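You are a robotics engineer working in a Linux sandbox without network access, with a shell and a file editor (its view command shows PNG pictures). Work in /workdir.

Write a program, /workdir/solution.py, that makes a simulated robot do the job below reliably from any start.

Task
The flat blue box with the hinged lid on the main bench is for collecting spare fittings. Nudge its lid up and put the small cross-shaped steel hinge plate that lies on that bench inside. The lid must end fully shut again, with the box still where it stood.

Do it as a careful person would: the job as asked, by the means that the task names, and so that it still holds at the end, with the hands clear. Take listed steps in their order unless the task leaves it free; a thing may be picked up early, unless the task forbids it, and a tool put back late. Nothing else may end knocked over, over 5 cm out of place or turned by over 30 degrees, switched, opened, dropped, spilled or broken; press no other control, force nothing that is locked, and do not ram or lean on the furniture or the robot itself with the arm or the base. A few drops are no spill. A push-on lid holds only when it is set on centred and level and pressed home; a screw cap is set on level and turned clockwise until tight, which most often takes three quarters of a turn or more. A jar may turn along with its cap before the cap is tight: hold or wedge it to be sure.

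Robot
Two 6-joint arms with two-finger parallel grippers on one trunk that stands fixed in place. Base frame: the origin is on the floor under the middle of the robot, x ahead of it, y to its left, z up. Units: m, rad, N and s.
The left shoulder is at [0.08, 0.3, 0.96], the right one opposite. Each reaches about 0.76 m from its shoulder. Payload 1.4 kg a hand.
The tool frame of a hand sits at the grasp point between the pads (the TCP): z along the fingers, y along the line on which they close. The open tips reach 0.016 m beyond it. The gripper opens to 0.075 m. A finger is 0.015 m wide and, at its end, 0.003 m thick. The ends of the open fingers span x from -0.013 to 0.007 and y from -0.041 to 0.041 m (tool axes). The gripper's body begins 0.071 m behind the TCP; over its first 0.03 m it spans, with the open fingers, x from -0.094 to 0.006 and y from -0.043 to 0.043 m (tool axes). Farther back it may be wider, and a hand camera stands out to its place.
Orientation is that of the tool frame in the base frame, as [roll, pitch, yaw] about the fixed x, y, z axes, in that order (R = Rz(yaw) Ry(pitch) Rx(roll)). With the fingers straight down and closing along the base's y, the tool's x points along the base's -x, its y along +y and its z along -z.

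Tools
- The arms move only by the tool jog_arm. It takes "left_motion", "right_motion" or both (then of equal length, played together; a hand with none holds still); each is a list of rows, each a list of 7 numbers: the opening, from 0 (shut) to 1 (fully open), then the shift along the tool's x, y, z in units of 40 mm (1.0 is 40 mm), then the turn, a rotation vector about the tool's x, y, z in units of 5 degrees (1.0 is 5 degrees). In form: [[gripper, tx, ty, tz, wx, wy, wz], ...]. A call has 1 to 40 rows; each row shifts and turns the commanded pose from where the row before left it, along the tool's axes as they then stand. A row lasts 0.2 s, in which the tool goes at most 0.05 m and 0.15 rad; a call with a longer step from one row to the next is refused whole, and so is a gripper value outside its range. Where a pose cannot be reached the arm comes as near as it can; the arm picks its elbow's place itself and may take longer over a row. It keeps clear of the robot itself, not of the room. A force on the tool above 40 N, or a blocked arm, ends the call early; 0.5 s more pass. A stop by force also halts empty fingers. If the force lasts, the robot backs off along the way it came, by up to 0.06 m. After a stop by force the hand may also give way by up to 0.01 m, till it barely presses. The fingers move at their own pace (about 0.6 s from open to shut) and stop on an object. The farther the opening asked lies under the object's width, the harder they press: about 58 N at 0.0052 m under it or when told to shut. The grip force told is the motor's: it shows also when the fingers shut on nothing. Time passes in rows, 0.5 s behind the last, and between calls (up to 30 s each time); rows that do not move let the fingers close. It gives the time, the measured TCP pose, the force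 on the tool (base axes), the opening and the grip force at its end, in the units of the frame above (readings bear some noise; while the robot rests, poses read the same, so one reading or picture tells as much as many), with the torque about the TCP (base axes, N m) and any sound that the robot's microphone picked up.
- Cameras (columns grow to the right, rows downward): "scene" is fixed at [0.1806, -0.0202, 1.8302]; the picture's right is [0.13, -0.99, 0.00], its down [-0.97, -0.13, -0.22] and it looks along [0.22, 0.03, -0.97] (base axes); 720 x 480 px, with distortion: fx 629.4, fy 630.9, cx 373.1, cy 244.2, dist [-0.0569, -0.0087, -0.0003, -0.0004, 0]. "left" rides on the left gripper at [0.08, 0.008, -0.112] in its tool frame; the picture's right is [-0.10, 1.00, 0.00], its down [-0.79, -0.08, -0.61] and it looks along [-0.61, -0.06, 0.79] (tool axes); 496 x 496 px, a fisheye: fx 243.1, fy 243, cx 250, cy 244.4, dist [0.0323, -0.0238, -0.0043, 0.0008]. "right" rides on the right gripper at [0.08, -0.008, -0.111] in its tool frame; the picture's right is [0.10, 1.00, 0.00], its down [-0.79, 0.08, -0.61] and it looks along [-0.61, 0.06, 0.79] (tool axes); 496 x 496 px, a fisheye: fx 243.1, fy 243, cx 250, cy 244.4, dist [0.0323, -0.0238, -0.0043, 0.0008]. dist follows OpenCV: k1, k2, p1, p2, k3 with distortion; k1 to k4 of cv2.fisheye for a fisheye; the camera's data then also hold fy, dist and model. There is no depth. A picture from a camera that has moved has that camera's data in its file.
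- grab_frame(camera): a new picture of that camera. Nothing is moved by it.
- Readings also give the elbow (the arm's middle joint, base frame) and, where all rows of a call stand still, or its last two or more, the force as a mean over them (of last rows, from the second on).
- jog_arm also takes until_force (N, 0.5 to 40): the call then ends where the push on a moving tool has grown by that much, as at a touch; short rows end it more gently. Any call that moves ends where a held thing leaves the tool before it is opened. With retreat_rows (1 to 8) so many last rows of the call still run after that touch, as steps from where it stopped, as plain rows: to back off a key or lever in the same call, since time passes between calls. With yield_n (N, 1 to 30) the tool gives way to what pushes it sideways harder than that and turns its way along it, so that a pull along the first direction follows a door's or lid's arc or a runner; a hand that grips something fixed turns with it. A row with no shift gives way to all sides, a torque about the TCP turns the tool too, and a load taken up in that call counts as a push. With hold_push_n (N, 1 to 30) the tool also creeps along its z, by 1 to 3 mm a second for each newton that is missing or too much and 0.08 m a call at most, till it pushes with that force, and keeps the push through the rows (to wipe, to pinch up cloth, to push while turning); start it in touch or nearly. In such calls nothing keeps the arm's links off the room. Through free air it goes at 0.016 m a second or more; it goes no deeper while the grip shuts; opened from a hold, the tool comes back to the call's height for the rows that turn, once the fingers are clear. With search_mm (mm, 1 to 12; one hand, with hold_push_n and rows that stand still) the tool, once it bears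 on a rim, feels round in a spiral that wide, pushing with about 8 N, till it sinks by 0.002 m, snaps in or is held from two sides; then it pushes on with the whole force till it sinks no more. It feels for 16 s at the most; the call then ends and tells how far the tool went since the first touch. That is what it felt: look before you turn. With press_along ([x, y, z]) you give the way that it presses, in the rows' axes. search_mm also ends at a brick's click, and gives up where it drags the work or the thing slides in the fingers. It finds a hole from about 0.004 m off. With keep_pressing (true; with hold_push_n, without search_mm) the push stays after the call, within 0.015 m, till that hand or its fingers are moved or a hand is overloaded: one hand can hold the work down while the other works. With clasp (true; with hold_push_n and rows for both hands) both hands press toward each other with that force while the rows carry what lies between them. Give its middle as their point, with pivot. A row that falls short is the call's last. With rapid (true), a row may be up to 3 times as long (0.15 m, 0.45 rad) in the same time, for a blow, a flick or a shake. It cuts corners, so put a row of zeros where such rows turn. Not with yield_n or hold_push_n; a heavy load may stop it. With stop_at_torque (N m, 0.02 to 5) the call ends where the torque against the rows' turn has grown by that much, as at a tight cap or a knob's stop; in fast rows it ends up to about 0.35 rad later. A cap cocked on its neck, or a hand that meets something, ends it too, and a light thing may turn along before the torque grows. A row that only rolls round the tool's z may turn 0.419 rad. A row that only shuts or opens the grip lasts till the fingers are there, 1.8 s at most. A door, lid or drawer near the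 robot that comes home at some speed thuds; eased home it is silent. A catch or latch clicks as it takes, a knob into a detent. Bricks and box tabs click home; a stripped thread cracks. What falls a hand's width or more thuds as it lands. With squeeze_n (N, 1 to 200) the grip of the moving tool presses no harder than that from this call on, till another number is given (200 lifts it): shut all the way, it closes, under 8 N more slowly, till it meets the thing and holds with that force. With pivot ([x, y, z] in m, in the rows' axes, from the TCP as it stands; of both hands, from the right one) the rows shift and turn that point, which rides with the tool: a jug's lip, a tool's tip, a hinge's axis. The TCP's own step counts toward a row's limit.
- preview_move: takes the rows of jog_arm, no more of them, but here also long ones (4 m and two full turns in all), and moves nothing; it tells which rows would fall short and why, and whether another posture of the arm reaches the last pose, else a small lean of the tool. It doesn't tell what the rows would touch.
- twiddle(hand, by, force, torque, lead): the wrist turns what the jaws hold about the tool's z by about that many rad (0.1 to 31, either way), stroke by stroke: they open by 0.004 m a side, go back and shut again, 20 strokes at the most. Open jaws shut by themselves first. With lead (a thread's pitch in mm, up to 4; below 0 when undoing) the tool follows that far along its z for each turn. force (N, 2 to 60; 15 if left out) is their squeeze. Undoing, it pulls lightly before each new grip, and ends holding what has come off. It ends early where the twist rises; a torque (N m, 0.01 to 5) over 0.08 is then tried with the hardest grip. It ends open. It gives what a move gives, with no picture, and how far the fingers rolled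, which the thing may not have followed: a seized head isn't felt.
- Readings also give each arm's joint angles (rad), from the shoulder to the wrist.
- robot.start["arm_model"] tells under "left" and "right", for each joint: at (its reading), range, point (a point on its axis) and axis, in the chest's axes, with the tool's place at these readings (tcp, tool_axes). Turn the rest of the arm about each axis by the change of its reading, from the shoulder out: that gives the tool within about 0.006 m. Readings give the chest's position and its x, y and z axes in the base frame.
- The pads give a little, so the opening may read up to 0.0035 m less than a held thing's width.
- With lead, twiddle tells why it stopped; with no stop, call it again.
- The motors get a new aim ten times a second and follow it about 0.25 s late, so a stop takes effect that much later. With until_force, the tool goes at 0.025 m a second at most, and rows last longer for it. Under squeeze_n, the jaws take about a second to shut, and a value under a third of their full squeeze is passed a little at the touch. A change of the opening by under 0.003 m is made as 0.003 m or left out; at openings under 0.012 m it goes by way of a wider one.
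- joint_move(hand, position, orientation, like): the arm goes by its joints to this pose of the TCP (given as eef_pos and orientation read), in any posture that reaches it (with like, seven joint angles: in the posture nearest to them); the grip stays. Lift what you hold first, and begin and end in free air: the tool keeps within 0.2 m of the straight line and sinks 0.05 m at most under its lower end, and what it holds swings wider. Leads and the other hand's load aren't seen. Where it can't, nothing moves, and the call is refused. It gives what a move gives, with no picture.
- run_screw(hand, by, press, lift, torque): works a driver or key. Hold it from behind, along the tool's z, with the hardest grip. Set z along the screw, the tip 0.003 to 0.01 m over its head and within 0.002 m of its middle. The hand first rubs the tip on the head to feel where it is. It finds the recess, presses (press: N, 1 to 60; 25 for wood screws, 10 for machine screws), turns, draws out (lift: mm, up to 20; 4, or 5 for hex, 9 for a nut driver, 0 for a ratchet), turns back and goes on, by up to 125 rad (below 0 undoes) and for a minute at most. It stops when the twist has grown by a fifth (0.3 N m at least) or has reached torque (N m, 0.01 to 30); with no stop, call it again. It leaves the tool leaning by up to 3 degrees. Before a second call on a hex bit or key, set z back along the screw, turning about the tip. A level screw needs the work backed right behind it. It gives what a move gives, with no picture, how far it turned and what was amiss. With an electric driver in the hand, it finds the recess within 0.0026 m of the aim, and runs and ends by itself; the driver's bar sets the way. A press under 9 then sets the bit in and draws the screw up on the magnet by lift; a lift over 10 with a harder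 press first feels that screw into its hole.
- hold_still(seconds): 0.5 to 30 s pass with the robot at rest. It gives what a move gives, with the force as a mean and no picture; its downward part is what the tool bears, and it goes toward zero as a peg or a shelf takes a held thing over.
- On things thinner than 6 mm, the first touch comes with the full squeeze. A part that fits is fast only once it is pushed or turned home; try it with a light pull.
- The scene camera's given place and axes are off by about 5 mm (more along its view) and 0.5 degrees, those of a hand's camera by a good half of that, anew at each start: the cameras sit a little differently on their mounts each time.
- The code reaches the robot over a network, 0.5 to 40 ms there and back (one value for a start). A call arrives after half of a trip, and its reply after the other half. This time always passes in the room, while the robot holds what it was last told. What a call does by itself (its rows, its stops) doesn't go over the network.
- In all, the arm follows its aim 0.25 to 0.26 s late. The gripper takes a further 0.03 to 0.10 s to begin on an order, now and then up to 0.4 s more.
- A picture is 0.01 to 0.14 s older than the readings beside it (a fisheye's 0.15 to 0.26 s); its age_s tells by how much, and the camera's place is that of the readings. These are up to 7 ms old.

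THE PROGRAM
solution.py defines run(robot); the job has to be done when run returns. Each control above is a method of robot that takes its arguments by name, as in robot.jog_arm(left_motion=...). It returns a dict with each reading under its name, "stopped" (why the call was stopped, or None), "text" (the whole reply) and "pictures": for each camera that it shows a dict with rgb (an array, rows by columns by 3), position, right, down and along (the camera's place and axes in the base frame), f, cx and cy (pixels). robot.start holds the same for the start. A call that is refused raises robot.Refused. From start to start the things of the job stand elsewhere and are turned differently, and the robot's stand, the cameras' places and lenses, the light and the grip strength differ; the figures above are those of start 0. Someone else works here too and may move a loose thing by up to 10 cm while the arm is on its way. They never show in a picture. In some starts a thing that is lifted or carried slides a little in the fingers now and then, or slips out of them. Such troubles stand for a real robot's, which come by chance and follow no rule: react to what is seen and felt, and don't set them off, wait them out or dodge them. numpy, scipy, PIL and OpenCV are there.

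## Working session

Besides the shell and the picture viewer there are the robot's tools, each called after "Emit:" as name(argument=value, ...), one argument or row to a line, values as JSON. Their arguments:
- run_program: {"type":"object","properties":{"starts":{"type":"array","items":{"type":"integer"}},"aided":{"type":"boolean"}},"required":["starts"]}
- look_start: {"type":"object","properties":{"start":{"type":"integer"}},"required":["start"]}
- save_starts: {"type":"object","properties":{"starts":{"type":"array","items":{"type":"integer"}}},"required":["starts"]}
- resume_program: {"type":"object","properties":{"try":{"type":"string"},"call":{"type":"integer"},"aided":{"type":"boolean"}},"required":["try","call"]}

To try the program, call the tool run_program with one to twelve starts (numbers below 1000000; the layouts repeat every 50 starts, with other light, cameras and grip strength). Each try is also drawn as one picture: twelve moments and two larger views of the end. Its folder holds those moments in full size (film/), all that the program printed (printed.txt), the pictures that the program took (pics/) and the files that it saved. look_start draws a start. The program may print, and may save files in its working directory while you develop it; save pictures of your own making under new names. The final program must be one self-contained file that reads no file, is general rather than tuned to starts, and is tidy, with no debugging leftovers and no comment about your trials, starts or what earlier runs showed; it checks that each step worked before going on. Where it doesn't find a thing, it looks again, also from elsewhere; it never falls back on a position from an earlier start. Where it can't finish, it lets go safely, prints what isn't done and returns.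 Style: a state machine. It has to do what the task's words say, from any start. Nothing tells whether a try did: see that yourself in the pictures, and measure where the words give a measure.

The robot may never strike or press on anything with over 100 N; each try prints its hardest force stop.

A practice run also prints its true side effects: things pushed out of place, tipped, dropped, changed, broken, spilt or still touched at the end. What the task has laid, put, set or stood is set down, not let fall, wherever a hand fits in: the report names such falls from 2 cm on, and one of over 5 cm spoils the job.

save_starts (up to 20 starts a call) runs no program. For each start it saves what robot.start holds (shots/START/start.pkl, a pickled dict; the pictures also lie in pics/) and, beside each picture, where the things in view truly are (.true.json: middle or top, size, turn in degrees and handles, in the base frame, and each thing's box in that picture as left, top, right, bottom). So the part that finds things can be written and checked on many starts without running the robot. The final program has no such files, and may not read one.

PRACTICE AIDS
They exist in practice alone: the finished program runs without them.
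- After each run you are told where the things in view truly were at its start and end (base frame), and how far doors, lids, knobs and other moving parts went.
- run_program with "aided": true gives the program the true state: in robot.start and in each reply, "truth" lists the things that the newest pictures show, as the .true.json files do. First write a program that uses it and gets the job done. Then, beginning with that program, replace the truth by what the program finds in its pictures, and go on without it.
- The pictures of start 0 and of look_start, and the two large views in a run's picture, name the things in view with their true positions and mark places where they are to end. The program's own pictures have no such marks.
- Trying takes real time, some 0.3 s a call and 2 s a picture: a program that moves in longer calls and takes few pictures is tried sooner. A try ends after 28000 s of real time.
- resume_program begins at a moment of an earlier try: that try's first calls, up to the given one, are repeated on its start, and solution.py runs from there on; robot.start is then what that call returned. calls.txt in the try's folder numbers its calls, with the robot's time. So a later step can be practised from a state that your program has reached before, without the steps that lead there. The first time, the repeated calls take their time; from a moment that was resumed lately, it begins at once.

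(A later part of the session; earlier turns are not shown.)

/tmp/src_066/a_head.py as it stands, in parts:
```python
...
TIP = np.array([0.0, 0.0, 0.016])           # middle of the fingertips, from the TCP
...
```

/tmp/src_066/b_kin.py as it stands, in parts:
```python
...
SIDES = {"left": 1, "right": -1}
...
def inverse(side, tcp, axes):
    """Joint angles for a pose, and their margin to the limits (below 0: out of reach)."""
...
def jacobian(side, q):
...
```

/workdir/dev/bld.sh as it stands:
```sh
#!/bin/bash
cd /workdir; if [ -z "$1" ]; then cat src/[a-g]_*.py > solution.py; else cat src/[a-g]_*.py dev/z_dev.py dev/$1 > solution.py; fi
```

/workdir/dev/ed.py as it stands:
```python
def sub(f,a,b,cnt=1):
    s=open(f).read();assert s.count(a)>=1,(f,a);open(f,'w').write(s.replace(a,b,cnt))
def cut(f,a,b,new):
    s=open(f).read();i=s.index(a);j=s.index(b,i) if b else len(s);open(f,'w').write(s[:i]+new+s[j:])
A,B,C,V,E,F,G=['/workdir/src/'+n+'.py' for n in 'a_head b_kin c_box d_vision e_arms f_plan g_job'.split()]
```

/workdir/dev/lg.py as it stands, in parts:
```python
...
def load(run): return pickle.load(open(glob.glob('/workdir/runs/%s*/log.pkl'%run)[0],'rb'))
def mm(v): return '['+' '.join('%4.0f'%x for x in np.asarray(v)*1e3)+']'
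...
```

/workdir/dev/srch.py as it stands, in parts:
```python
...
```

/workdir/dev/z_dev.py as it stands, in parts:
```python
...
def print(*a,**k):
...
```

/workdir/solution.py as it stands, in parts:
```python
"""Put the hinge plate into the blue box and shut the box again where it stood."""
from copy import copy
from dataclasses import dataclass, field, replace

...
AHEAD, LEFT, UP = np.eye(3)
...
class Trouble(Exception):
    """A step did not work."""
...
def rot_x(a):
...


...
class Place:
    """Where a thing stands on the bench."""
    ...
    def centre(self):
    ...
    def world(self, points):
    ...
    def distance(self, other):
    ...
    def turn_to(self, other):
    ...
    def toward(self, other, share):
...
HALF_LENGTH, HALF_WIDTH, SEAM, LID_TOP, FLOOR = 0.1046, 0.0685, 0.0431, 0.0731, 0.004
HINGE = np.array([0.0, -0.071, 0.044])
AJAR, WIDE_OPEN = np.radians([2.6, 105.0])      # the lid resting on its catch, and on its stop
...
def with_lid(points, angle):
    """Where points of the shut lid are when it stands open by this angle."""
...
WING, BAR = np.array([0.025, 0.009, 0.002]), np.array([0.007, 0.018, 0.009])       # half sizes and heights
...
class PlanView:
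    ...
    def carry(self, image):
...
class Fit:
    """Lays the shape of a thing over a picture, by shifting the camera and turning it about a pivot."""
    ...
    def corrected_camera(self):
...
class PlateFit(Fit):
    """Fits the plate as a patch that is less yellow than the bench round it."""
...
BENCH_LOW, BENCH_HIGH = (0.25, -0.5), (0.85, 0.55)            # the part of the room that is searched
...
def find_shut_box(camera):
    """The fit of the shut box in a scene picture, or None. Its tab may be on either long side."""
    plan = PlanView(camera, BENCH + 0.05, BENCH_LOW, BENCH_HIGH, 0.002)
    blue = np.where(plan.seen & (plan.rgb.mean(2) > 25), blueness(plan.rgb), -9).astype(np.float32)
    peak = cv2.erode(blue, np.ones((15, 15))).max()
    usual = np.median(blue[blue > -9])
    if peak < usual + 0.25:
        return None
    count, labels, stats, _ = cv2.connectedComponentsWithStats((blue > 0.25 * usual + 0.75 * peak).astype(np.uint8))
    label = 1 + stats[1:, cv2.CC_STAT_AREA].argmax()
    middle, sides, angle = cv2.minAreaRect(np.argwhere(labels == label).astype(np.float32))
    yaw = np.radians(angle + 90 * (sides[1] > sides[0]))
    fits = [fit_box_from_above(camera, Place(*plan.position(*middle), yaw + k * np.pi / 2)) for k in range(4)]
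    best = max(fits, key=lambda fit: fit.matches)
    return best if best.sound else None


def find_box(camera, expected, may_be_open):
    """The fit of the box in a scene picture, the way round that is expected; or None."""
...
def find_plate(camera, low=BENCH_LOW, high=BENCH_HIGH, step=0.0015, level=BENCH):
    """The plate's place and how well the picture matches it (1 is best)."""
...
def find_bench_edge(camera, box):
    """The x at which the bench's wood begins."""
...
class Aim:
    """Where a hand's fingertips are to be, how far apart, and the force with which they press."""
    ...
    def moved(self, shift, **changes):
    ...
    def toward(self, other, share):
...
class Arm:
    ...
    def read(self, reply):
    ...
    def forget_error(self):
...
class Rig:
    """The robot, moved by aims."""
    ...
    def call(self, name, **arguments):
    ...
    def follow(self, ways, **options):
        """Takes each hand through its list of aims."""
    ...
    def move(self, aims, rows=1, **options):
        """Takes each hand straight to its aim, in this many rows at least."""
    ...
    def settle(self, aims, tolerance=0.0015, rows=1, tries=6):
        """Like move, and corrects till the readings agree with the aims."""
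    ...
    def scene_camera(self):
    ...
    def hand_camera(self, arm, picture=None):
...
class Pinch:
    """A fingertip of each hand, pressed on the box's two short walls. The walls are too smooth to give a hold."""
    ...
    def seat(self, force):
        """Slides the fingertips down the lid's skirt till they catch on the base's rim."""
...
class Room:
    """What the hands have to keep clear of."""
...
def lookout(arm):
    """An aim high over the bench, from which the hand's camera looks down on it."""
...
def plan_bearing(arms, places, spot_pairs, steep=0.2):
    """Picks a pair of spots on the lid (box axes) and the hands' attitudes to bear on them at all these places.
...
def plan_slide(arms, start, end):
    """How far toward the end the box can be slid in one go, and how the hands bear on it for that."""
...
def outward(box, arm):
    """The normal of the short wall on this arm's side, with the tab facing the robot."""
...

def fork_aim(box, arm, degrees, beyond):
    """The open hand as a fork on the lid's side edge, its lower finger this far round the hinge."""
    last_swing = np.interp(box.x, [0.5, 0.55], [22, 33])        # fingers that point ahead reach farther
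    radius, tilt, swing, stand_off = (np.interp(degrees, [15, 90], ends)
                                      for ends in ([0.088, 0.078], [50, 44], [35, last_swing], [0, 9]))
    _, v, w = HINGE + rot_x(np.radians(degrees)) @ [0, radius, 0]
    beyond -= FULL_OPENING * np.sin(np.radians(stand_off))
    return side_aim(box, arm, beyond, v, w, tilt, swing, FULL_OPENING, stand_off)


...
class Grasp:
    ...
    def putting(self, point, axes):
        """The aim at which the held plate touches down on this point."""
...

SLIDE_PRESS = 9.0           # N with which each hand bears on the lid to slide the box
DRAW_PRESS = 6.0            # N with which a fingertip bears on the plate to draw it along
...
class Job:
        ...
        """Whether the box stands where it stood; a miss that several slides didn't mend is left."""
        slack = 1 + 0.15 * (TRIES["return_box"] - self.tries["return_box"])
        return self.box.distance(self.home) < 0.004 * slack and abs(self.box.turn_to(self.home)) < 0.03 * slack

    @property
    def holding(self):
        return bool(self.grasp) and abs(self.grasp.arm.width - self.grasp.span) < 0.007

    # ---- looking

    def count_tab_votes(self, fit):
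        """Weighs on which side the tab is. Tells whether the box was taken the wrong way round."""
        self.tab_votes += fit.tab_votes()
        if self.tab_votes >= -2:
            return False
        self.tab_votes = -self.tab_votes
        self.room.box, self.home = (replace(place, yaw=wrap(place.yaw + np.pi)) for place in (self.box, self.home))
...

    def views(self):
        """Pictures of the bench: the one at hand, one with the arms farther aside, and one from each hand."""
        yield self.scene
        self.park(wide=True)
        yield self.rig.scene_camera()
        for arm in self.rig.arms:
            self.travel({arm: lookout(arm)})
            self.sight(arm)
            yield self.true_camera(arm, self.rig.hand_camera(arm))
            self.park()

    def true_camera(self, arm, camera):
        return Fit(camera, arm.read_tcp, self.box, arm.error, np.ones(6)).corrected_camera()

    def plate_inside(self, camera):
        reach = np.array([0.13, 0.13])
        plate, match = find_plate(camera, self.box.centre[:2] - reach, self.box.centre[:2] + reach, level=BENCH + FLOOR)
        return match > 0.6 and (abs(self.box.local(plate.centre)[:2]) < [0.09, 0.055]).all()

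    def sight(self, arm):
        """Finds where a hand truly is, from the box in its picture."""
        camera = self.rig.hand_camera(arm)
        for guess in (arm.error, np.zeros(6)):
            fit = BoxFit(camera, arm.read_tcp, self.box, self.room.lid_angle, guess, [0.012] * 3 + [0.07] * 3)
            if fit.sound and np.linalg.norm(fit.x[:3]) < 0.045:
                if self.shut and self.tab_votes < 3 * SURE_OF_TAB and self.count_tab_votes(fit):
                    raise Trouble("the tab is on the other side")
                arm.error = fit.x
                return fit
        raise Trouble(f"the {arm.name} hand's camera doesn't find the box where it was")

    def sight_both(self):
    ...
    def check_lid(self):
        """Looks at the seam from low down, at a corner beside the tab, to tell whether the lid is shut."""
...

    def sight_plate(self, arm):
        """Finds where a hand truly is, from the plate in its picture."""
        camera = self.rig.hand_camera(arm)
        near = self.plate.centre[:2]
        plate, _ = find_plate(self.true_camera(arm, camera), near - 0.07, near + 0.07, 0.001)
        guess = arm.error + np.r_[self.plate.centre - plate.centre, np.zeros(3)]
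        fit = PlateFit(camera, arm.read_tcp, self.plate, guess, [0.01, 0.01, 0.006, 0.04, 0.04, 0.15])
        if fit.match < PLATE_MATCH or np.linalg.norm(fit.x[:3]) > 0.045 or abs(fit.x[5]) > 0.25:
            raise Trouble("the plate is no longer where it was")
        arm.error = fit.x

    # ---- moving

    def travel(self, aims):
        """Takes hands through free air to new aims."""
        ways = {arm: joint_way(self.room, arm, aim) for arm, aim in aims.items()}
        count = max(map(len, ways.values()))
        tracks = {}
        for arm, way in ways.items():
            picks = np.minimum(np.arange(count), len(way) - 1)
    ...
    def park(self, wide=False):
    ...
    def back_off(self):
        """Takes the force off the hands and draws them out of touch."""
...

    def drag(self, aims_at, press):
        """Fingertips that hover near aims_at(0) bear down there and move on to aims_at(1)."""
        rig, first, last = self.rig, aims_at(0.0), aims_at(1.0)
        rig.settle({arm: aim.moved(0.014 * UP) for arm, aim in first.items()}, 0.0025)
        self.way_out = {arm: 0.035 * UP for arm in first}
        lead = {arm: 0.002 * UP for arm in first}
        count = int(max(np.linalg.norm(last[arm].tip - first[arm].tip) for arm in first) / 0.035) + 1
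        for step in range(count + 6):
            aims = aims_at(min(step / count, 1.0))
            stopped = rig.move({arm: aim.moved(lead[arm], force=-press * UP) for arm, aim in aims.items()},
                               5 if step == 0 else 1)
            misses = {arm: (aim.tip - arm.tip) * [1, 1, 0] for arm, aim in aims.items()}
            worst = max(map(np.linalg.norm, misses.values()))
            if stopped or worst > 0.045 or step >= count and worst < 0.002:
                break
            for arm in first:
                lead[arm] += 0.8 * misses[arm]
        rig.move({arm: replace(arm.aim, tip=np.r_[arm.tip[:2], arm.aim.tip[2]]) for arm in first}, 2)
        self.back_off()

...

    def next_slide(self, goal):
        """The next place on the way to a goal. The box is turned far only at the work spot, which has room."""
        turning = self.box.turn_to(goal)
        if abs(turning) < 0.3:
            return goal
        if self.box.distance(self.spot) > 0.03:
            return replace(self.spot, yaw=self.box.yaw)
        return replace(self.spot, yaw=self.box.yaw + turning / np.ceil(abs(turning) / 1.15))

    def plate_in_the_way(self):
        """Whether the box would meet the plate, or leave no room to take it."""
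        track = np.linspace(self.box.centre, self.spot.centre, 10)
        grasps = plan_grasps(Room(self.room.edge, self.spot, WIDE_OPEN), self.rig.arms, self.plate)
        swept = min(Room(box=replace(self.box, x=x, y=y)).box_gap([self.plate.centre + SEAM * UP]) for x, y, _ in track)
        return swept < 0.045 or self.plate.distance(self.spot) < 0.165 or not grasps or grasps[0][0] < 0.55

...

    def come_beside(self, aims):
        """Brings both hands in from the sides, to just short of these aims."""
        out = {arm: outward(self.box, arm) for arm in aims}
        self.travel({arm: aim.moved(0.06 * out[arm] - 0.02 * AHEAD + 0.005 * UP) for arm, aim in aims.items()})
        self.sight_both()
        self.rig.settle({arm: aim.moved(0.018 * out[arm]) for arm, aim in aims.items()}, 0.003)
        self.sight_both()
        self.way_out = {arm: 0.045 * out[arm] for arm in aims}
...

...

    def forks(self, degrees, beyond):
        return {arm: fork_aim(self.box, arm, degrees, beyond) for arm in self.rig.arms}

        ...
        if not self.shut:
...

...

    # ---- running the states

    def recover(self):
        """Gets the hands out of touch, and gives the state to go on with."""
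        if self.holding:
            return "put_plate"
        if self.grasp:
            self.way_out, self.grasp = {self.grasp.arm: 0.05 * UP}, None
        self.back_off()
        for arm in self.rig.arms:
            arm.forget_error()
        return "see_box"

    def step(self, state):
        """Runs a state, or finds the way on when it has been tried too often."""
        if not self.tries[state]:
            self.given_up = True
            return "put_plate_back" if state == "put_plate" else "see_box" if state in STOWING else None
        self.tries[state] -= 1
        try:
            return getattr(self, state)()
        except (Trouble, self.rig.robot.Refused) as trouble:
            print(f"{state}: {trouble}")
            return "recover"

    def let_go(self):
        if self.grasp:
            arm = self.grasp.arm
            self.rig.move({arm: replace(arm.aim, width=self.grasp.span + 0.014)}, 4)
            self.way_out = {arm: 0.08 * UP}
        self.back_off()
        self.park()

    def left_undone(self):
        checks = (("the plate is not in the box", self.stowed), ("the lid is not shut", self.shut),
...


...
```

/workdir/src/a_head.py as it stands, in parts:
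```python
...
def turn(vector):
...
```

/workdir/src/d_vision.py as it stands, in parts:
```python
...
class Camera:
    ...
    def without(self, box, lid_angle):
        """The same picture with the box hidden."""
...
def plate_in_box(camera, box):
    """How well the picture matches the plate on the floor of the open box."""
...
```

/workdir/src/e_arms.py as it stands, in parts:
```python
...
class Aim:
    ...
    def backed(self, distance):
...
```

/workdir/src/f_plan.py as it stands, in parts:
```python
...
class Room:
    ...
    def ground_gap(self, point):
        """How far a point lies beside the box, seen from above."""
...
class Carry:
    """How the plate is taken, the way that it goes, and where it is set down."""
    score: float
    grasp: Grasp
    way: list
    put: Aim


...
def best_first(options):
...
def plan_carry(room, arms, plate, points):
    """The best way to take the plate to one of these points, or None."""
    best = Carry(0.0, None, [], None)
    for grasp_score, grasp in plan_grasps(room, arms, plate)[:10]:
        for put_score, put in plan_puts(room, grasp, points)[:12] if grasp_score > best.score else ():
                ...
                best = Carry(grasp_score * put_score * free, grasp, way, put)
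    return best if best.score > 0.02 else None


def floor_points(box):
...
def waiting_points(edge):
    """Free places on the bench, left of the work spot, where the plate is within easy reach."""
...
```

```bash
cd /workdir/dev; cat cmdat.py | head -30; cat > fric.py <<'E'
import sys;sys.path.insert(0,'/workdir/dev')
from lg import *
def series(L,h):
    sd=SIDES[h];o=L[0][2];rd=lambda o:(np.array(o[h+'_eef_pos']),Rotation.from_euler('xyz',o[h+'_orientation']).as_matrix())
    p,R=rd(o);out=[];qp=np.delete(o[h+'_joint angles'],2)
    for i,(n,k,o) in enumerate(L):
        if n in('start','grab_frame'): continue
        rows=k.get(h+'_motion')
        for r in rows or []:
            p=p+R@np.array(r[1:4])*.04;R=R@turn(np.radians(5)*np.array(r[4:]))
        if o['stopped']: p,R=rd(o)
        q=np.delete(o[h+'_joint angles'],2);qc,m=inverse(sd,p,R)
        if rows: out.append((i,qc,q,q-qp,m,rd(o)[0]+rd(o)[1]@TIP,len(rows)))
        qp=q
    return out
if __name__=='__main__':
  L=load(sys.argv[1]);S=series(L,sys.argv[2]);a,b=map(int,sys.argv[3:5]);pc=None
  for i,qc,q,dq,m,tip,n in S:
    if a<=i<b: print(i,'n%2d'%n,'dc',mm(qc-pc),'dq',mm(dq),'e',mm(qc-q))
    pc=qc
E
python fric.py 066_start72 left 165 208;  python fric.py 066_start72 right 165 200
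```

```text
from srch import *
def cmds(run):
    lg=pickle.load(open(f'/workdir/runs/{run}/log.pkl','rb'));o=lg[0][2]
    P=lambda o,h:(np.array(o[h+'_eef_pos']),Rot.from_euler('xyz',o[h+'_orientation']).as_matrix())
    C={h:P(o,h) for h in('left','right')};G={h:1 for h in C};out=[(dict(C),dict(G),o)]
    for name,k,o in lg[1:]:
        for h in C:
            p,R=C[h]
            for r in k.get(h+'_motion',[]): p=p+R@np.array(r[1:4])*.04;R=R@rotv(np.radians(5)*np.array(r[4:]));G[h]=r[0]
            C[h]=(p,R)
        out.append((dict(C),dict(G),o))
    return out,P
if __name__=='__main__':
    out,P=cmds(sys.argv[1])
    for i in map(int,sys.argv[2:]):
        C,G,o=out[i]
        for h in C:
            p,R=P(o,h);print(i,h,'lag',((C[h][0]-p)*1e3).round(),round(np.linalg.norm(C[h][0]-p),3),round(Rot.from_matrix(C[h][1]@R.T).magnitude(),3),repr((C[h][0].round(5).tolist(),Rot.from_matrix(C[h][1]).as_rotvec().round(5).tolist(),round(G[h],3))))
165 n21 dc [-1214 -945 1188  -83 -188 -344] dq [-1218 -925 1163  -70 -182 -347] e [  -0   -1   -3    2   -8    0]
167 n18 dc [ 592  702 -502 -589 -753 1754] dq [ 590  684 -485 -586 -749 1747] e [   2   17  -20   -1  -11    7]
170 n 4 dc [  78  103 -148   -0   39   57] dq [  78   98 -137  -12   18   60] e [   2   22  -31   11   10    4]
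173 n 2 dc [  27   10  -18   -0   16   23] dq [  28   15  -29    7   19   22] e [   1   17  -20    4    7    5]
179 n 3 dc [  59    8   -6  -38   39   57] dq [  56    4   -4  -35   37   56] e [   4   21  -22    1    9    6]
181 n 2 dc [   3  -54   91  -38    0    0] dq [   5  -18   83  -40    3    4] e [   2  -18  -14    3    6    2]
182 n 1 dc [   4  -43   19  -16    8    5] dq [   4  -56   21  -26    9    7] e [   2   -5  -15   13    5   -0]
183 n 2 dc [  -1  -32   77  -27  -14  -23] dq [   0  -29   75  -32   -4  -13] e [   1   -8  -13   18   -5  -11]
185 n 2 dc [  -1  -42   77  -38  -14  -21] dq [   0  -37   68  -23  -10  -22] e [  -1  -13   -4    3   -9  -10]
186 n 1 dc [  -3   -8   11  -10  -14   -9] dq [  -6   -7   11  -10  -14  -11] e [   3  -14   -4    3   -9   -8]
187 n 2 dc [  -1  -37   75  -40  -14  -22] dq [   4  -38   70  -35  -11  -21] e [  -3  -13    1   -2  -12   -8]
188 n 2 dc [  -1  -32   72  -41  -14  -22] dq [   0  -32   75  -44  -15  -28] e [  -4  -13   -2    1  -10   -2]
189 n 2 dc [  -2  -26   68  -42  -14  -23] dq [  -2  -28   68  -41  -12  -21] e [  -4  -12   -3    1  -12   -4]
191 n 2 dc [  -2  -20   63  -42  -14  -23] dq [   0  -21   66  -48  -14  -22] e [  -5  -12   -6    7  -11   -5]
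193 n 2 dc [  -2  -12   56  -42  -13  -24] dq [  -2   -9   44  -26  -11  -28] e [  -5  -16    6  -10  -14   -1]
194 n 2 dc [  -2   -4   49  -42  -13  -25] dq [  -1   -5   59  -47  -16  -19] e [  -6  -15   -4   -5  -11   -7]
195 n 1 dc [  -6   -2    0   -7   -3    2] dq [  -4   -5    5  -14   -1    0] e [  -8  -12   -9    2  -13   -5]
196 n 2 dc [  -3    4   40  -41  -13  -26] dq [  -2    0   37  -43  -14  -27] e [  -9   -8   -5    5  -13   -4]
197 n 1 dc [  -2    7   -1    9   -1    3] dq [  -1    0    2    1    0    2] e [ -10   -1   -9   13  -14   -2]
198 n 2 dc [ -10    6   28  -26   -9  -16] dq [  -9    2   19  -10  -11  -14] e [ -10    2    0   -3  -12   -4]
199 n 1 dc [  -2   11    5   -7    1   -1] dq [  -4    3   10   -9   -2   -2] e [  -8   10   -4   -1   -9   -3]
200 n 2 dc [ -14    5   16  -11   -9  -15] dq [ -15    5   16  -12   -8  -10] e [  -7   10   -4    0  -11   -8]
201 n 1 dc [   4    8   -5    3    1   -3] dq [   2    7    0   -2    0   -7] e [  -5   11   -9    5   -9   -4]
202 n 2 dc [ -12    5   10   -6   -8  -13] dq [  -6    4    5   -3   -4  -11] e [ -11   13   -4    2  -13   -6]
203 n 2 dc [ -19    3    3   10  -12  -21] dq [ -15    2    2   -2  -21  -15] e [ -14   13   -4   14   -4  -11]
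204 n 1 dc [  -8    3    1   14    7   -4] dq [ -13    1    0    7  -10   -7] e [  -9   16   -3   21   12   -8]
205 n 3 dc [   3   -4   -4   20   15    1] dq [   0    0    0    3    2    0] e [  -6   11   -7   38   25   -8]
206 n 4 dc [-106    9  -34  123  -65 -130] dq [ -99    0  -21  123  -58 -119] e [ -14   20  -20   38   19  -18]
207 n16 dc [-585 -569  -20  924  882 -1517] dq [-592 -544  -30  959  895 -1531] e [  -7   -5  -10    3    6   -4]
167 n18 dc [ 595  714 -661 -428 -839 1743] dq [ 590  700 -667 -410 -825 1735] e [   4    4   23  -28   -6    9]
170 n 4 dc [  86   37  -39 -105   62  111] dq [  87   39  -34 -107   42  110] e [   3    2   19  -25   14   11]
173 n 2 dc [  27   12  -14   -5   11   24] dq [  24   12  -13  -15   10   26] e [   6    2   17  -15   15    9]
174 n 1 dc [   3  -12   25  -15    8    5] dq [   4   -2   21  -14    9    4] e [   5   -7   21  -16   13   10]
175 n 1 dc [  -1  -10    4   -1   -1    1] dq [   0   -2    6   -4    0    1] e [   4  -15   20  -12   12   10]
176 n 1 dc [  -1   -8   -2    3   -1    0] dq [   0   -5   12  -10    0    7] e [   3  -17    6    1   11    3]
177 n 1 dc [  -1   -3  -14   13   -1   -7] dq [   0   -3    0    8    2   -3] e [   2  -17   -8    6    7   -1]
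178 n 1 dc [  -1    0  -14    5   -3   -4] dq [   0    1  -28   20    0    0] e [   1  -18    6   -8    4   -5]
179 n 3 dc [  56   -5   30  -66   32   57] dq [  54   -8   26  -60   22   45] e [   3  -15   10  -14   13    7]
180 n 1 dc [   2    3    4   -6   10   12] dq [   2    0    2   -1   14   11] e [   4  -12   11  -19    9    8]
181 n 2 dc [   1  -66  116  -52   -1   -1] dq [   0  -63  120  -60    0    0] e [   5  -15    8  -11    8    7]
183 n 2 dc [  -2  -53   97  -47  -14  -21] dq [   0  -46   77  -36   -1  -11] e [   3  -22   27  -22   -5   -3]
184 n 1 dc [  -1   -7   18   -7  -18  -10] dq [   1  -12   24  -16   -9   -8] e [   1  -17   21  -13  -14   -5]
185 n 2 dc [  -2  -48   91  -46  -14  -22] dq [  -1  -50   86  -47  -17  -20] e [  -1  -15   26  -12  -12   -7]
186 n 1 dc [  -3    7   -1    9   -7   -4] dq [  -2   -2   14   -7   -7   -1] e [  -2   -6   11    4  -11  -10]
187 n 2 dc [  -2  -42   86  -46  -14  -22] dq [  -2  -39   84  -49  -21  -25] e [  -2   -9   14    7   -4   -7]
188 n 2 dc [  -2  -36   81  -46  -14  -23] dq [  -3  -34   76  -40  -18  -26] e [  -1  -11   18    2   -1   -4]
189 n 2 dc [  -3  -29   75  -45  -14  -23] dq [  -4  -39   79  -56  -17  -17] e [  -0   -1   14   12    2  -11]
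190 n 1 dc [   1   14  -12   25   14   -4] dq [   0    2   -2    5    0   -9] e [   0   11    3   32   16   -5]
191 n 2 dc [  -2  -10   57  -25   -0  -19] dq [   0    0   53    7    8  -18] e [  -2    1    8   -0    8   -6]
192 n 1 dc [  -2  -10    4  -32   -8   -1] dq [  -2   -2   10  -30    0   -3] e [  -2   -7    2   -2   -0   -4]
193 n 2 dc [  -3  -22   55  -46  -22  -23] dq [  -1  -16   51  -40  -21  -21] e [  -4  -14    6   -9   -1   -5]
194 n 2 dc [  -3   -6   52  -43  -14  -26] dq [  -4   -8   50  -43  -10  -26] e [  -3  -11    7   -9   -5   -5]
196 n 2 dc [  -3    3   42  -41  -14  -27] dq [  -1    1   42  -42  -16  -28] e [  -5   -9    7   -7   -3   -4]
198 n 2 dc [ -10    6   27  -24   -9  -17] dq [  -9    1   23  -19   -3  -18] e [  -5   -3   11  -12   -9   -3]
199 n 1 dc [  -4    5    9  -10   -9    1] dq [  -2    0    7   -7   -7   -3] e [  -7    2   13  -15  -11    1]
```

```bash
cd /workdir/dev; cat > fric2.py <<'E'
from fric import *
from scipy.optimize import least_squares
D={}
for run in('066_start2','066_start9','066_start30','066_start72'):
    L=load(run)
    for h in SIDES:
        S=series(L,h);E=np.array([s[1]-s[2] for s in S]);dq=np.array([s[3] for s in S]);Q=np.array([s[2] for s in S])
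        ok=(abs(E).max(1)<.05)&(np.array([s[4] for s in S])>.1)
        print(run,h,len(S),ok.sum(),end=' ')
        for j in range(6):
            big=ok&(abs(dq[:,j])>.012);p,m=E[big&(dq[:,j]>0),j],E[big&(dq[:,j]<0),j]
            print('| d%4.1f g%3.0f s%2.0f'%((np.median(p)-np.median(m))*500,(np.median(p)+np.median(m))*500,1480*np.median(np.r_[abs(p-np.median(p)),abs(m-np.median(m))])),end='')
        print();D[run,h]=(E,dq,Q,ok,SIDES[h])
def ev(d,x0,fine):
    R=[]
    for E,dq,Q,ok,sd in D.values():
        s=np.zeros(6);P=[]
        for v in dq:
            n=s+(d*np.sign(v)-s)*(1-np.exp(-abs(v)/x0));P.append(n-s);s=n
        use=np.nonzero(ok[1:]&ok[:-1]&((abs(dq[1:]).max(1)<.2)==fine)&(abs(dq[1:]).max(1)>.03))[0]+1
        for i in use: R.append(JJ.setdefault((id(E),i),None) is None and JJ.__setitem__((id(E),i),jacobian(sd,Q[i])[:3]) or JJ[id(E),i]@(E[i]-E[i-1]-P[i]))
    n=np.linalg.norm(R,axis=1)*1e3;return '%d med %.1f p90 %.1f'%(len(n),np.median(n),np.percentile(n,90))
JJ={}
for sc in(0,.6,.8,1):
  for x0 in((.002,.006,.015) if sc else (.01,)):
    d=sc*np.array([5,16,16,10,11,8])*1e-3;print(sc,x0,ev(d,x0,True),'|',ev(d,x0,False))
E
python fric2.py
```

```text
066_start2 left 381 247 | d 2.8 g -2 s 3| d11.2 g  1 s 5| d 7.1 g -1 s 8| d 3.1 g -2 s 8| d 6.4 g -2 s 4| d 3.4 g -1 s 4
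066_start2 right 365 205 | d 3.4 g -2 s 2| d10.5 g -3 s 6| d 8.8 g  2 s11| d 4.8 g -2 s 8| d 5.4 g  0 s 4| d 3.6 g -2 s 2
066_start9 left 405 203 | d 3.0 g -2 s 4| d 8.5 g -4 s 8| d 4.7 g  5 s10| d 3.1 g-24 s20| d-7.0 g-11 s 6| d 5.3 g  1 s 4
066_start9 right 371 191 | d 3.8 g -2 s 3| d 8.0 g -6 s 7| d 6.6 g  2 s12| d 2.1 g-15 s12| d 3.3 g -2 s 6| d 2.7 g -1 s 3
066_start30 left 425 257 | d 2.3 g  2 s 5| d 8.8 g -1 s 8| d 8.3 g -1 s10| d 3.8 g -0 s 9| d 4.3 g  1 s 6| d 3.6 g  3 s 6
066_start30 right 333 290 | d 4.2 g -5 s 5| d 7.1 g -0 s 8| d 4.6 g  2 s11| d 5.2 g -4 s 8| d 5.2 g -3 s 4| d 3.9 g -3 s 6
066_start72 left 222 155 | d 3.7 g -2 s 3| d13.1 g  5 s 6| d 7.8 g-13 s 8| d 6.1 g  8 s 7| d 6.7 g -1 s 5| d 4.6 g -1 s 3
066_start72 right 200 122 | d 3.9 g -0 s 2| d11.2 g  2 s 7| d 6.7 g  2 s12| d 2.7 g -6 s 8| d 5.6 g  0 s 3| d 5.3 g  1 s 3
0 0.01 472 med 4.2 p90 9.3 | 557 med 5.4 p90 9.6
0.6 0.002 472 med 3.5 p90 10.6 | 557 med 4.8 p90 8.7
0.6 0.006 472 med 3.4 p90 10.5 | 557 med 4.5 p90 8.0
0.6 0.015 472 med 3.4 p90 10.9 | 557 med 4.3 p90 7.6
0.8 0.002 472 med 4.5 p90 11.2 | 557 med 5.8 p90 10.2
0.8 0.006 472 med 4.1 p90 11.0 | 557 med 5.6 p90 9.2
0.8 0.015 472 med 4.0 p90 11.7 | 557 med 5.2 p90 8.5
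1 0.002 472 med 5.7 p90 12.2 | 557 med 7.3 p90 12.1
1 0.006 472 med 5.0 p90 12.2 | 557 med 6.9 p90 10.9
1 0.015 472 med 4.3 p90 13.0 | 557 med 6.5 p90 10.2
```

```bash
cd /workdir; cat > /tmp/e3.py <<'E'
import sys;sys.path.insert(0,'/workdir/dev')
from ed import *
sub(A,"from copy import copy\n","from contextlib import suppress\nfrom copy import copy\n")
sub(F,'''def fork_aim(box, arm, degrees, beyond):
    """The open hand as a fork on the lid's side edge, its lower finger this far round the hinge."""
    last_swing = np.interp(box.x, [0.5, 0.55], [22, 33])        # fingers that point ahead reach farther
    radius, tilt, swing, stand_off = (np.interp(degrees, [15, 90], ends)
                                      for ends in ([0.088, 0.078], [50, 44], [35, last_swing], [0, 9]))
    _, v, w = HINGE + rot_x(np.radians(degrees)) @ [0, radius, 0]
''','''def fork_aim(box, arm, degrees, beyond, radius=None):
    """The open hand as a fork on the lid's side edge, its lower finger this far round the hinge."""
    last_swing = np.interp(box.x, [0.5, 0.55], [22, 33])        # fingers that point ahead reach farther
    usual_radius, tilt, swing, stand_off = (np.interp(degrees, [15, 90], ends)
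                                            for ends in ([0.088, 0.078], [50, 44], [35, last_swing], [0, 9]))
    _, v, w = HINGE + rot_x(np.radians(degrees)) @ [0, radius or usual_radius, 0]
''')
sub(F,'''    return best if best.score > 0.02 else None
''','''    return best
''')
sub(F,'''    """The best way to take the plate to one of these points, or None."""
    best = Carry(0.0, None, [], None)
''','''    """The best way to take the plate to one of these points; it scores 0 if there is none."""
    best = Carry()
''')
sub(F,'''    score: float
    grasp: Grasp
    way: list
    put: Aim
''','''    score: float = 0.0
    grasp: Grasp = None
    way: list = None
    put: Aim = None
''')
cut(G,"SLIDE_PRESS =","    # ---- looking",'''SLIDE_PRESS = 7.0           # N with which each hand bears on the lid to slide the box
WEDGE_V = 0.034             # how far toward the tab the fingertips enter the seam
FORK_IN = -0.018            # where the forks' tips are, from the lid's side edges
PLATE_MATCH = 0.7           # a picture that matches less than this doesn't show the plate
WIDEST_SEAM = 0.003         # a wider dark band under the lid is a gap
SURE_OF_TAB = 15            # so many edge points tell the tab from the hinge
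EASY, FEASIBLE = 0.33, 0.08         # scores of a way to carry the plate

# How often each state may be entered.
STOWING = {"see_plate": 50, "move_box_aside": 4, "bring_box": 16, "unlatch": 6, "raise_lid": 6, "pick_plate": 12}
TRIES = {"start": 1, "recover": 50, "see_box": 90, **STOWING, "put_plate": 12, "put_plate_back": 6,
         "lower_lid": 5, "press_lid": 6, "return_box": 14}


class Job:
    """Each state is a method that returns the name of the next."""

    def __init__(self, robot):
        self.rig = Rig(robot)
        self.room = Room()
        self.tries = dict(TRIES)
        self.scene = None           # the picture in which the box was last found
        self.home = None            # where the box stood
        self.spot = None            # where it is opened, with its tab toward the robot
        self.tab_votes = 0.0        # the evidence that the tab is on the side where it is taken to be
        self.corrections = 0        # small slides that were made to get the box home
        self.plate = None           # where the plate was last seen on the bench
        self.carry = Carry()
        self.trail = []             # the aims through which the plate has been carried since it was gripped
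        self.way_out = {}           # the shifts by which hands in touch with something back off
        self.shut = True
        self.touched = self.carried_in = self.stowed = self.given_up = False

    @property
    def box(self):
        return self.room.box

    @property
    def lid_up(self):
        return self.room.lid_angle > AJAR

    def box_near(self, place, distance, angle):
        return self.box.distance(place) < distance and abs(self.box.turn_to(place)) < angle

    @property
    def at_home(self):
        """Whether the box stands where it stood; a slight miss that several slides didn't mend is left."""
        slack = 1 + 0.5 * min(self.corrections, 4)
        return self.box_near(self.home, 0.005 * slack, 0.035 * slack)

    @property
    def holding(self):
        return bool(self.trail) and BAR[0] < self.carry.grasp.arm.width < 0.056

''')
cut(G,"    def views(self):","    def sight(self, arm):",'''    def views(self):
        """Pictures of the bench: from above, the same with the arms farther aside, and one from each hand."""
        for wide in (False, True):
            self.park(wide)
            yield self.rig.scene_camera()
        for arm in self.rig.arms:
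            self.travel({arm: lookout(arm)})
            if self.box:
                with suppress(Trouble):
                    self.sight(arm)
            yield self.true_camera(arm, self.rig.hand_camera(arm))
            self.park()

    def true_camera(self, arm, camera):
        return Fit(camera, arm.read_tcp, self.box, arm.error, np.ones(6)).corrected_camera()

''')
cut(G,"    def sight_plate(self, arm):","    # ---- moving",'''    def sight_plate(self, arm):
        """Finds where over the bench a hand truly is, from the plate in its picture."""
        camera, near = self.rig.hand_camera(arm), self.plate.centre[:2]
        bench = self.true_camera(arm, camera).without(self.box, self.room.lid_angle)
        plate, _ = find_plate(bench, near - 0.09, near + 0.09)
        guess = arm.error + np.r_[self.plate.centre - plate.centre, np.zeros(3)]
        camera.hidden = bench.hidden
        fit = PlateFit(camera, arm.read_tcp, self.plate, guess, [0.01, 0.01, 1e-5, 1e-4, 1e-4, 0.15])
        change = fit.x - arm.error
        if fit.match < 0.6 or np.linalg.norm(change[:3]) > 0.035 or abs(change[5]) > 0.3:
            raise Trouble("the plate is no longer where it was")
        arm.error = fit.x

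''')
cut(G,"    def drag(self, aims_at, press):","    def next_slide(",'''    def drag(self, aims_at):
        """Fingertips that hover near aims_at(0) bear down there and move on to aims_at(1)."""
        rig, first, last = self.rig, aims_at(0.0), aims_at(1.0)
        rig.settle({arm: aim.moved(0.012 * UP) for arm, aim in first.items()}, 0.0025)
        self.way_out = {arm: 0.035 * aim.back for arm, aim in first.items()}
        lead = {arm: 0.002 * UP for arm in first}
        count = int(max(np.linalg.norm(last[arm].tip - first[arm].tip) for arm in first) / 0.035) + 1
        for step in range(count + 6):
            aims = aims_at(min(step / count, 1.0))
            stopped = rig.move({arm: aim.moved(lead[arm], force=-SLIDE_PRESS * UP) for arm, aim in aims.items()},
                               5 if step == 0 else 1)
            misses = {arm: (aim.tip - arm.tip) * [1, 1, 0] for arm, aim in aims.items()}
            worst = max(map(np.linalg.norm, misses.values()))
            off_the_lid = any(arm.tip[2] < aim.tip[2] - 0.012 for arm, aim in aims.items())
            if stopped or off_the_lid or worst > 0.045 or step >= count and worst < 0.002:
                break
            for arm in first:
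                lead[arm] += 0.8 * misses[arm]
        rig.move({arm: replace(arm.aim, tip=np.r_[arm.tip[:2], arm.aim.tip[2]]) for arm in first}, 2)
        self.back_off()

    def slide(self, end):
        """The hands bear on the lid and take the box along, toward this end."""
        start = self.box
        end, bearing = plan_slide(self.rig.arms, start, end)
        length = max(np.linalg.norm(end.world(spot) - start.world(spot)) for spot, _ in bearing.values())
        stretch = 1 + 0.004 / max(length, 0.008)        # the fingers give, so the box trails them

        def aims_at(share):
            place = start.toward(end, share * stretch)
            return {arm: Aim(place.world(spot), axes) for arm, (spot, axes) in bearing.items()}

        self.travel({arm: aim.backed(0.04) for arm, aim in aims_at(0).items()})
        for arm in bearing:
            self.sight(arm)
        self.touched = True
        self.drag(aims_at)
        self.room.box = end
        return "see_box"

''')
cut(G,"    def plate_in_the_way(self):","    def come_beside(",'''    def touch_down(self, arm, aim, force):
        """Lowers a hand to an aim, and on till it bears on what is there. Tells by how much it misses the aim."""
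        self.rig.settle({arm: aim.moved(0.011 * UP)})
        self.rig.settle({arm: aim}, 0.002, rows=3, tries=2)
        if self.rig.move({arm: replace(aim, force=-force * UP)}, 4):
            raise Trouble("the hand was stopped as it came down")
        return aim.tip - arm.tip

    # ---- deciding

    def gap_to_plate(self, end):
        """How near to the plate's middle the box comes on its way to this end."""
        return min(Room(box=self.box.toward(end, share)).ground_gap(self.plate.centre)
                   for share in np.linspace(0.1, 1, 10))

    def plate_in_the_way(self):
        """Whether the box would meet the plate, or leave too little room to take it."""
        if self.gap_to_plate(replace(self.spot, yaw=self.box.yaw)) < 0.045 or self.plate.distance(self.spot) < 0.175:
            return True
        room = Room(self.room.edge, self.spot, WIDE_OPEN)
        return plan_carry(room, self.rig.arms, self.plate, floor_points(self.spot)).score < EASY

    def plan_fetch(self, box):
        """The way to take the plate to a free place within easy reach, with the box standing here."""
        return plan_carry(replace(self.room, box=box), self.rig.arms, self.plate, waiting_points(self.room.edge))

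    def place_aside(self):
        """A place near the box's way at which it leaves more room round the plate, or None."""
        box = self.box
        places = [Place(x, y, box.yaw) for x in (self.spot.x, box.x) for y in (0.0, box.y - 0.06, box.y + 0.06)]
        places = [place for place in places if box.distance(place) > 0.03 and place.y > min(self.home.y, 0) - 0.07]
        if not self.plate:
            return places[0]
        least_gap = min(0.04, self.room.ground_gap(self.plate.centre))
        options = best_first((self.plan_fetch(place).score - 1.5 * self.carry.score, place)
                             for place in places if self.gap_to_plate(place) >= least_gap)
        return options[0][1] if options else None

    def next_to_tidy(self):
        if self.lid_up:
            return "lower_lid"
        if not self.shut and self.tries["press_lid"]:
            return "press_lid"
        return None if self.at_home else "return_box"

    def next_with_lid_up(self):
        if not self.plate:
            return "lower_lid"
        self.carry = plan_carry(self.room, self.rig.arms, self.plate, floor_points(self.box))
        if self.carry.score < 0.7 * EASY:
            self.carry = max(self.carry, self.plan_fetch(self.box), key=lambda carry: carry.score)
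        return "pick_plate" if self.carry.score > FEASIBLE else "lower_lid"

    def next_with_lid_down(self):
        if not self.plate:
            return "move_box_aside"
        if self.plate_in_the_way():
            self.carry = self.plan_fetch(self.box)
            if self.carry.score < EASY and self.tries["move_box_aside"] and self.place_aside():
                return "move_box_aside"
            if self.carry.score <= FEASIBLE:
                raise Trouble("the plate is out of reach")
            return "pick_plate"
        slack = 1 if self.shut else 1.6
        miss = abs(self.box.x - self.spot.x), abs(self.box.y - self.spot.y), abs(self.box.turn_to(self.spot))
        if (miss > slack * np.array([0.012, 0.025, 0.06])).any():
            return "bring_box"
        return "unlatch" if self.shut else "raise_lid"

    # ---- states

    def start(self):
        self.rig.move({arm: arm.aim.moved(0.1 * UP) for arm in self.rig.arms})
        return "see_box"

    def see_box(self):
        """Finds the box and its lid, with the hands away."""
        for camera in self.views():
            fit = find_box(camera, self.box, may_be_open=not self.shut)
            if fit:
                break
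        else:
            raise Trouble("the box is not to be seen")
        self.scene, self.room.box, self.room.lid_angle = camera, fit.place(), fit.lid_angle
        self.park()
        if not self.touched:
            self.home, self.room.edge = self.box, find_bench_edge(camera, self.box)
            self.spot = Place(max(self.room.edge + 0.062, 0.48), 0.0, np.pi / 2)
        if self.shut:
            self.count_tab_votes(fit)
        if not self.given_up and (self.lid_up or not self.stowed):
            return "see_plate"
        return self.next_to_tidy()

    def see_plate(self):
        """Finds the plate, in the box or on the bench, and picks the next step toward stowing it."""
        self.plate = None
        for camera in chain([self.scene], self.views()):
            self.stowed = self.carried_in and self.lid_up and plate_in_box(camera, self.box) > PLATE_MATCH
            plate, match = find_plate(camera.without(self.box, self.room.lid_angle),
                                      (self.room.edge - 0.04, BENCH_LOW[1]), BENCH_HIGH)
            if self.stowed or match > PLATE_MATCH:
                self.plate = None if self.stowed else plate
                break
        self.park()
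        return self.next_with_lid_up() if self.lid_up else self.next_with_lid_down()

    def move_box_aside(self):
        return self.slide(self.place_aside())

    def bring_box(self):
        return self.slide(self.next_slide(self.spot))

''')
cut(G,"    def forks(self, degrees, beyond):","    # ---- running the states",'''    def forks(self, *pose):
        return {arm: fork_aim(self.box, arm, *pose) for arm in self.rig.arms}

    def swing_lid(self, poses):
        for pose in poses:
            self.rig.settle(self.forks(*pose), 0.003, rows=2, tries=2)

    def raise_lid(self):
        """The lower fingers slip into the gap and take the lid round to its stop."""
        self.check_lid()
        if self.shut:
            raise Trouble("the lid is still on its catch")
        self.come_beside(self.forks(6, 0.0))
        Pinch(self.rig, self.box, self.forks(6, 0.0)).seat(8)
        self.swing_lid([(7, -0.006), (10, -0.009), (13, -0.013)] + [(degrees, FORK_IN) for degrees in range(17, 98, 8)])
        self.back_off()
        return "see_box"

    def lower_lid(self):
        """The forks pull the standing lid over and ease it down onto its catch.

        The upper fingers rise with the lid, and the lower ones leave it briskly: else the box comes along."""
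        arms = self.rig.arms
        self.come_beside(self.forks(93, 0.008, 0.046))
        self.swing_lid([(93, FORK_IN, 0.046), (82, FORK_IN, 0.048)])
        pull = [self.forks(degrees, FORK_IN, np.interp(degrees, [47, 53, 60, 70, 82], [0.09, 0.081, 0.068, 0.056, 0.048]))
                for degrees in (77, 72, 67, 63, 59, 56, 53, 50, 47)]
        if self.rig.follow({arm: [aims[arm] for aims in pull] for arm in arms}):
            raise Trouble("the hands were stopped at the lid")
        self.swing_lid([(degrees, FORK_IN) for degrees in range(41, 16, -8)] + [(11, -0.014), (7, -0.008), (4, -0.003)])
        self.rig.follow({arm: [arm.aim.moved(0.035 * outward(self.box, arm))] for arm in arms})
        self.way_out = {arm: 0.02 * outward(self.box, arm) for arm in arms}
        self.back_off()
        return "see_box"

    def pick_plate(self):
        """Comes down astride the plate till the fingertips touch, which tells their true height, and grips."""
        rig, arm, aim = self.rig, self.carry.grasp.arm, self.carry.grasp.aim
        if not arm.error.any():
            self.travel({arm: lookout(arm)})
            self.sight(arm)
        error_by_box = arm.error.copy()
        self.travel({arm: aim.backed(0.06)})
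        self.sight_plate(arm)
        self.way_out = {arm: 0.04 * aim.back}
        for _ in range(3):
            rig.settle({arm: aim.backed(0.028)}, 0.003)
            self.sight_plate(arm)
            miss = self.touch_down(arm, aim, 5)
            arm.error[2] += miss[2]
            if np.linalg.norm(miss) < 0.005:
                break
        self.trail = [self.carry.way[0]]
        rig.move({arm: replace(aim, width=0.0, force=-3 * UP)})
        rig.call("hold_still", seconds=0.5)
        rig.settle({arm: self.trail[0]}, 0.004, 3)
        if not self.holding:
            raise Trouble("the plate is not in the fingers")
        arm.error = np.r_[error_by_box[:2], arm.error[2], error_by_box[3:]]
        return "put_plate"

    def set_down(self, aim):
        arm = self.carry.grasp.arm
        self.touch_down(arm, aim, 3)
        self.open_hand(arm)
        self.back_off()
        return "see_box"

    def open_hand(self, arm):
        self.rig.move({arm: replace(arm.aim, width=arm.width + 0.018)}, 4)
        self.trail, self.way_out = [], {arm: 0.06 * UP}

    def put_plate(self):
        """Carries the plate along its way, into the box or to a free place, and sets it down."""
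        arm, put = self.carry.grasp.arm, self.carry.put
        into_box = self.room.ground_gap(put.tip) < 0
        self.carried_in |= into_box
        for aim in self.carry.way[1:]:
            self.trail.append(aim)
            self.rig.settle({arm: aim}, 0.004)
            if not self.holding:
                raise Trouble("the plate has slipped out")
            if into_box and self.room.ground_gap(aim.tip) < 0.05:
                with suppress(Trouble):
                    self.sight(arm)
        return self.set_down(put)

    def put_plate_back(self):
        grasp = self.carry.grasp
        for aim in self.trail[::-1]:
            self.rig.settle({grasp.arm: aim}, 0.004)
            self.trail = self.trail[:-1] or self.trail
        return self.set_down(grasp.putting(grasp.plate.centre, grasp.aim.axes))

    def press_lid(self):
        """Both hands press the lid home near its tab, harder and harder till the catch clicks."""
        rig, box = self.rig, self.box
        if not self.box_near(self.spot, 0.035, 0.2):
            return self.slide(self.next_slide(self.spot))
        self.room.lid_angle = AJAR
        pairs = [(1.0, [with_lid([arm.side * u, 0.04, LID_TOP], AJAR) for arm in rig.arms]) for u in (0.075, 0.06)]
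        _, bearing = plan_bearing(rig.arms, [box], pairs, steep=0.6)
        if not bearing:
            raise Trouble("the lid can't be reached with both hands")
        aims = {arm: Aim(box.world(spot), axes) for arm, (spot, axes) in bearing.items()}
        self.travel({arm: aim.backed(0.04) for arm, aim in aims.items()})
        self.sight_both()
        rig.settle({arm: aim.moved(0.012 * UP) for arm, aim in aims.items()}, 0.003)
        self.way_out = {arm: 0.045 * aim.back for arm, aim in aims.items()}
        rig.clicked = False
        for force in range(3, 22, 2):
            if rig.move({arm: replace(aim, force=-force * UP) for arm, aim in aims.items()}, 3) or rig.clicked:
                break
        self.back_off()
        self.park()
        self.check_lid()
        if not self.shut:
            raise Trouble("the lid didn't catch")
        return "see_box"

    def return_box(self):
        self.corrections += self.box_near(self.home, 0.03, 0.2)
        return self.slide(self.next_slide(self.home))

''')
cut(G,"    def recover(self):","    def left_undone(",'''    def recover(self):
        """Gets the hands empty and out of touch, and gives the state to go on with."""
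        if self.holding:
            return "put_plate_back"
        if self.trail:
            self.trail, self.way_out = [], {self.carry.grasp.arm: 0.05 * UP}
        self.back_off()
        for arm in self.rig.arms:
            arm.forget_error()
        return "see_box"

    def step(self, state):
        """Runs a state, or finds the way on when it has been tried too often."""
        if not self.tries[state]:
            self.given_up = True
            return "see_box" if state in STOWING else None
        self.tries[state] -= 1
        try:
            return getattr(self, state)()
        except (Trouble, self.rig.robot.Refused) as trouble:
            print(f"{state}: {trouble}")
            return "recover"

    def let_go(self):
        if self.holding:
            self.open_hand(self.carry.grasp.arm)
        self.back_off()
        self.park()

''')
E
python /tmp/e3.py; dev/bld.sh; python -c "
import ast;ast.parse(open('/workdir/solution.py').read())"; awk 'length>120{print FILENAME": "FNR}' src/*.py; python -m pyflakes solution.py 2>&1 | head
```

```text
src/g_job.py: 367
src/g_job.py: 512
python3.13: No module named pyflakes
```

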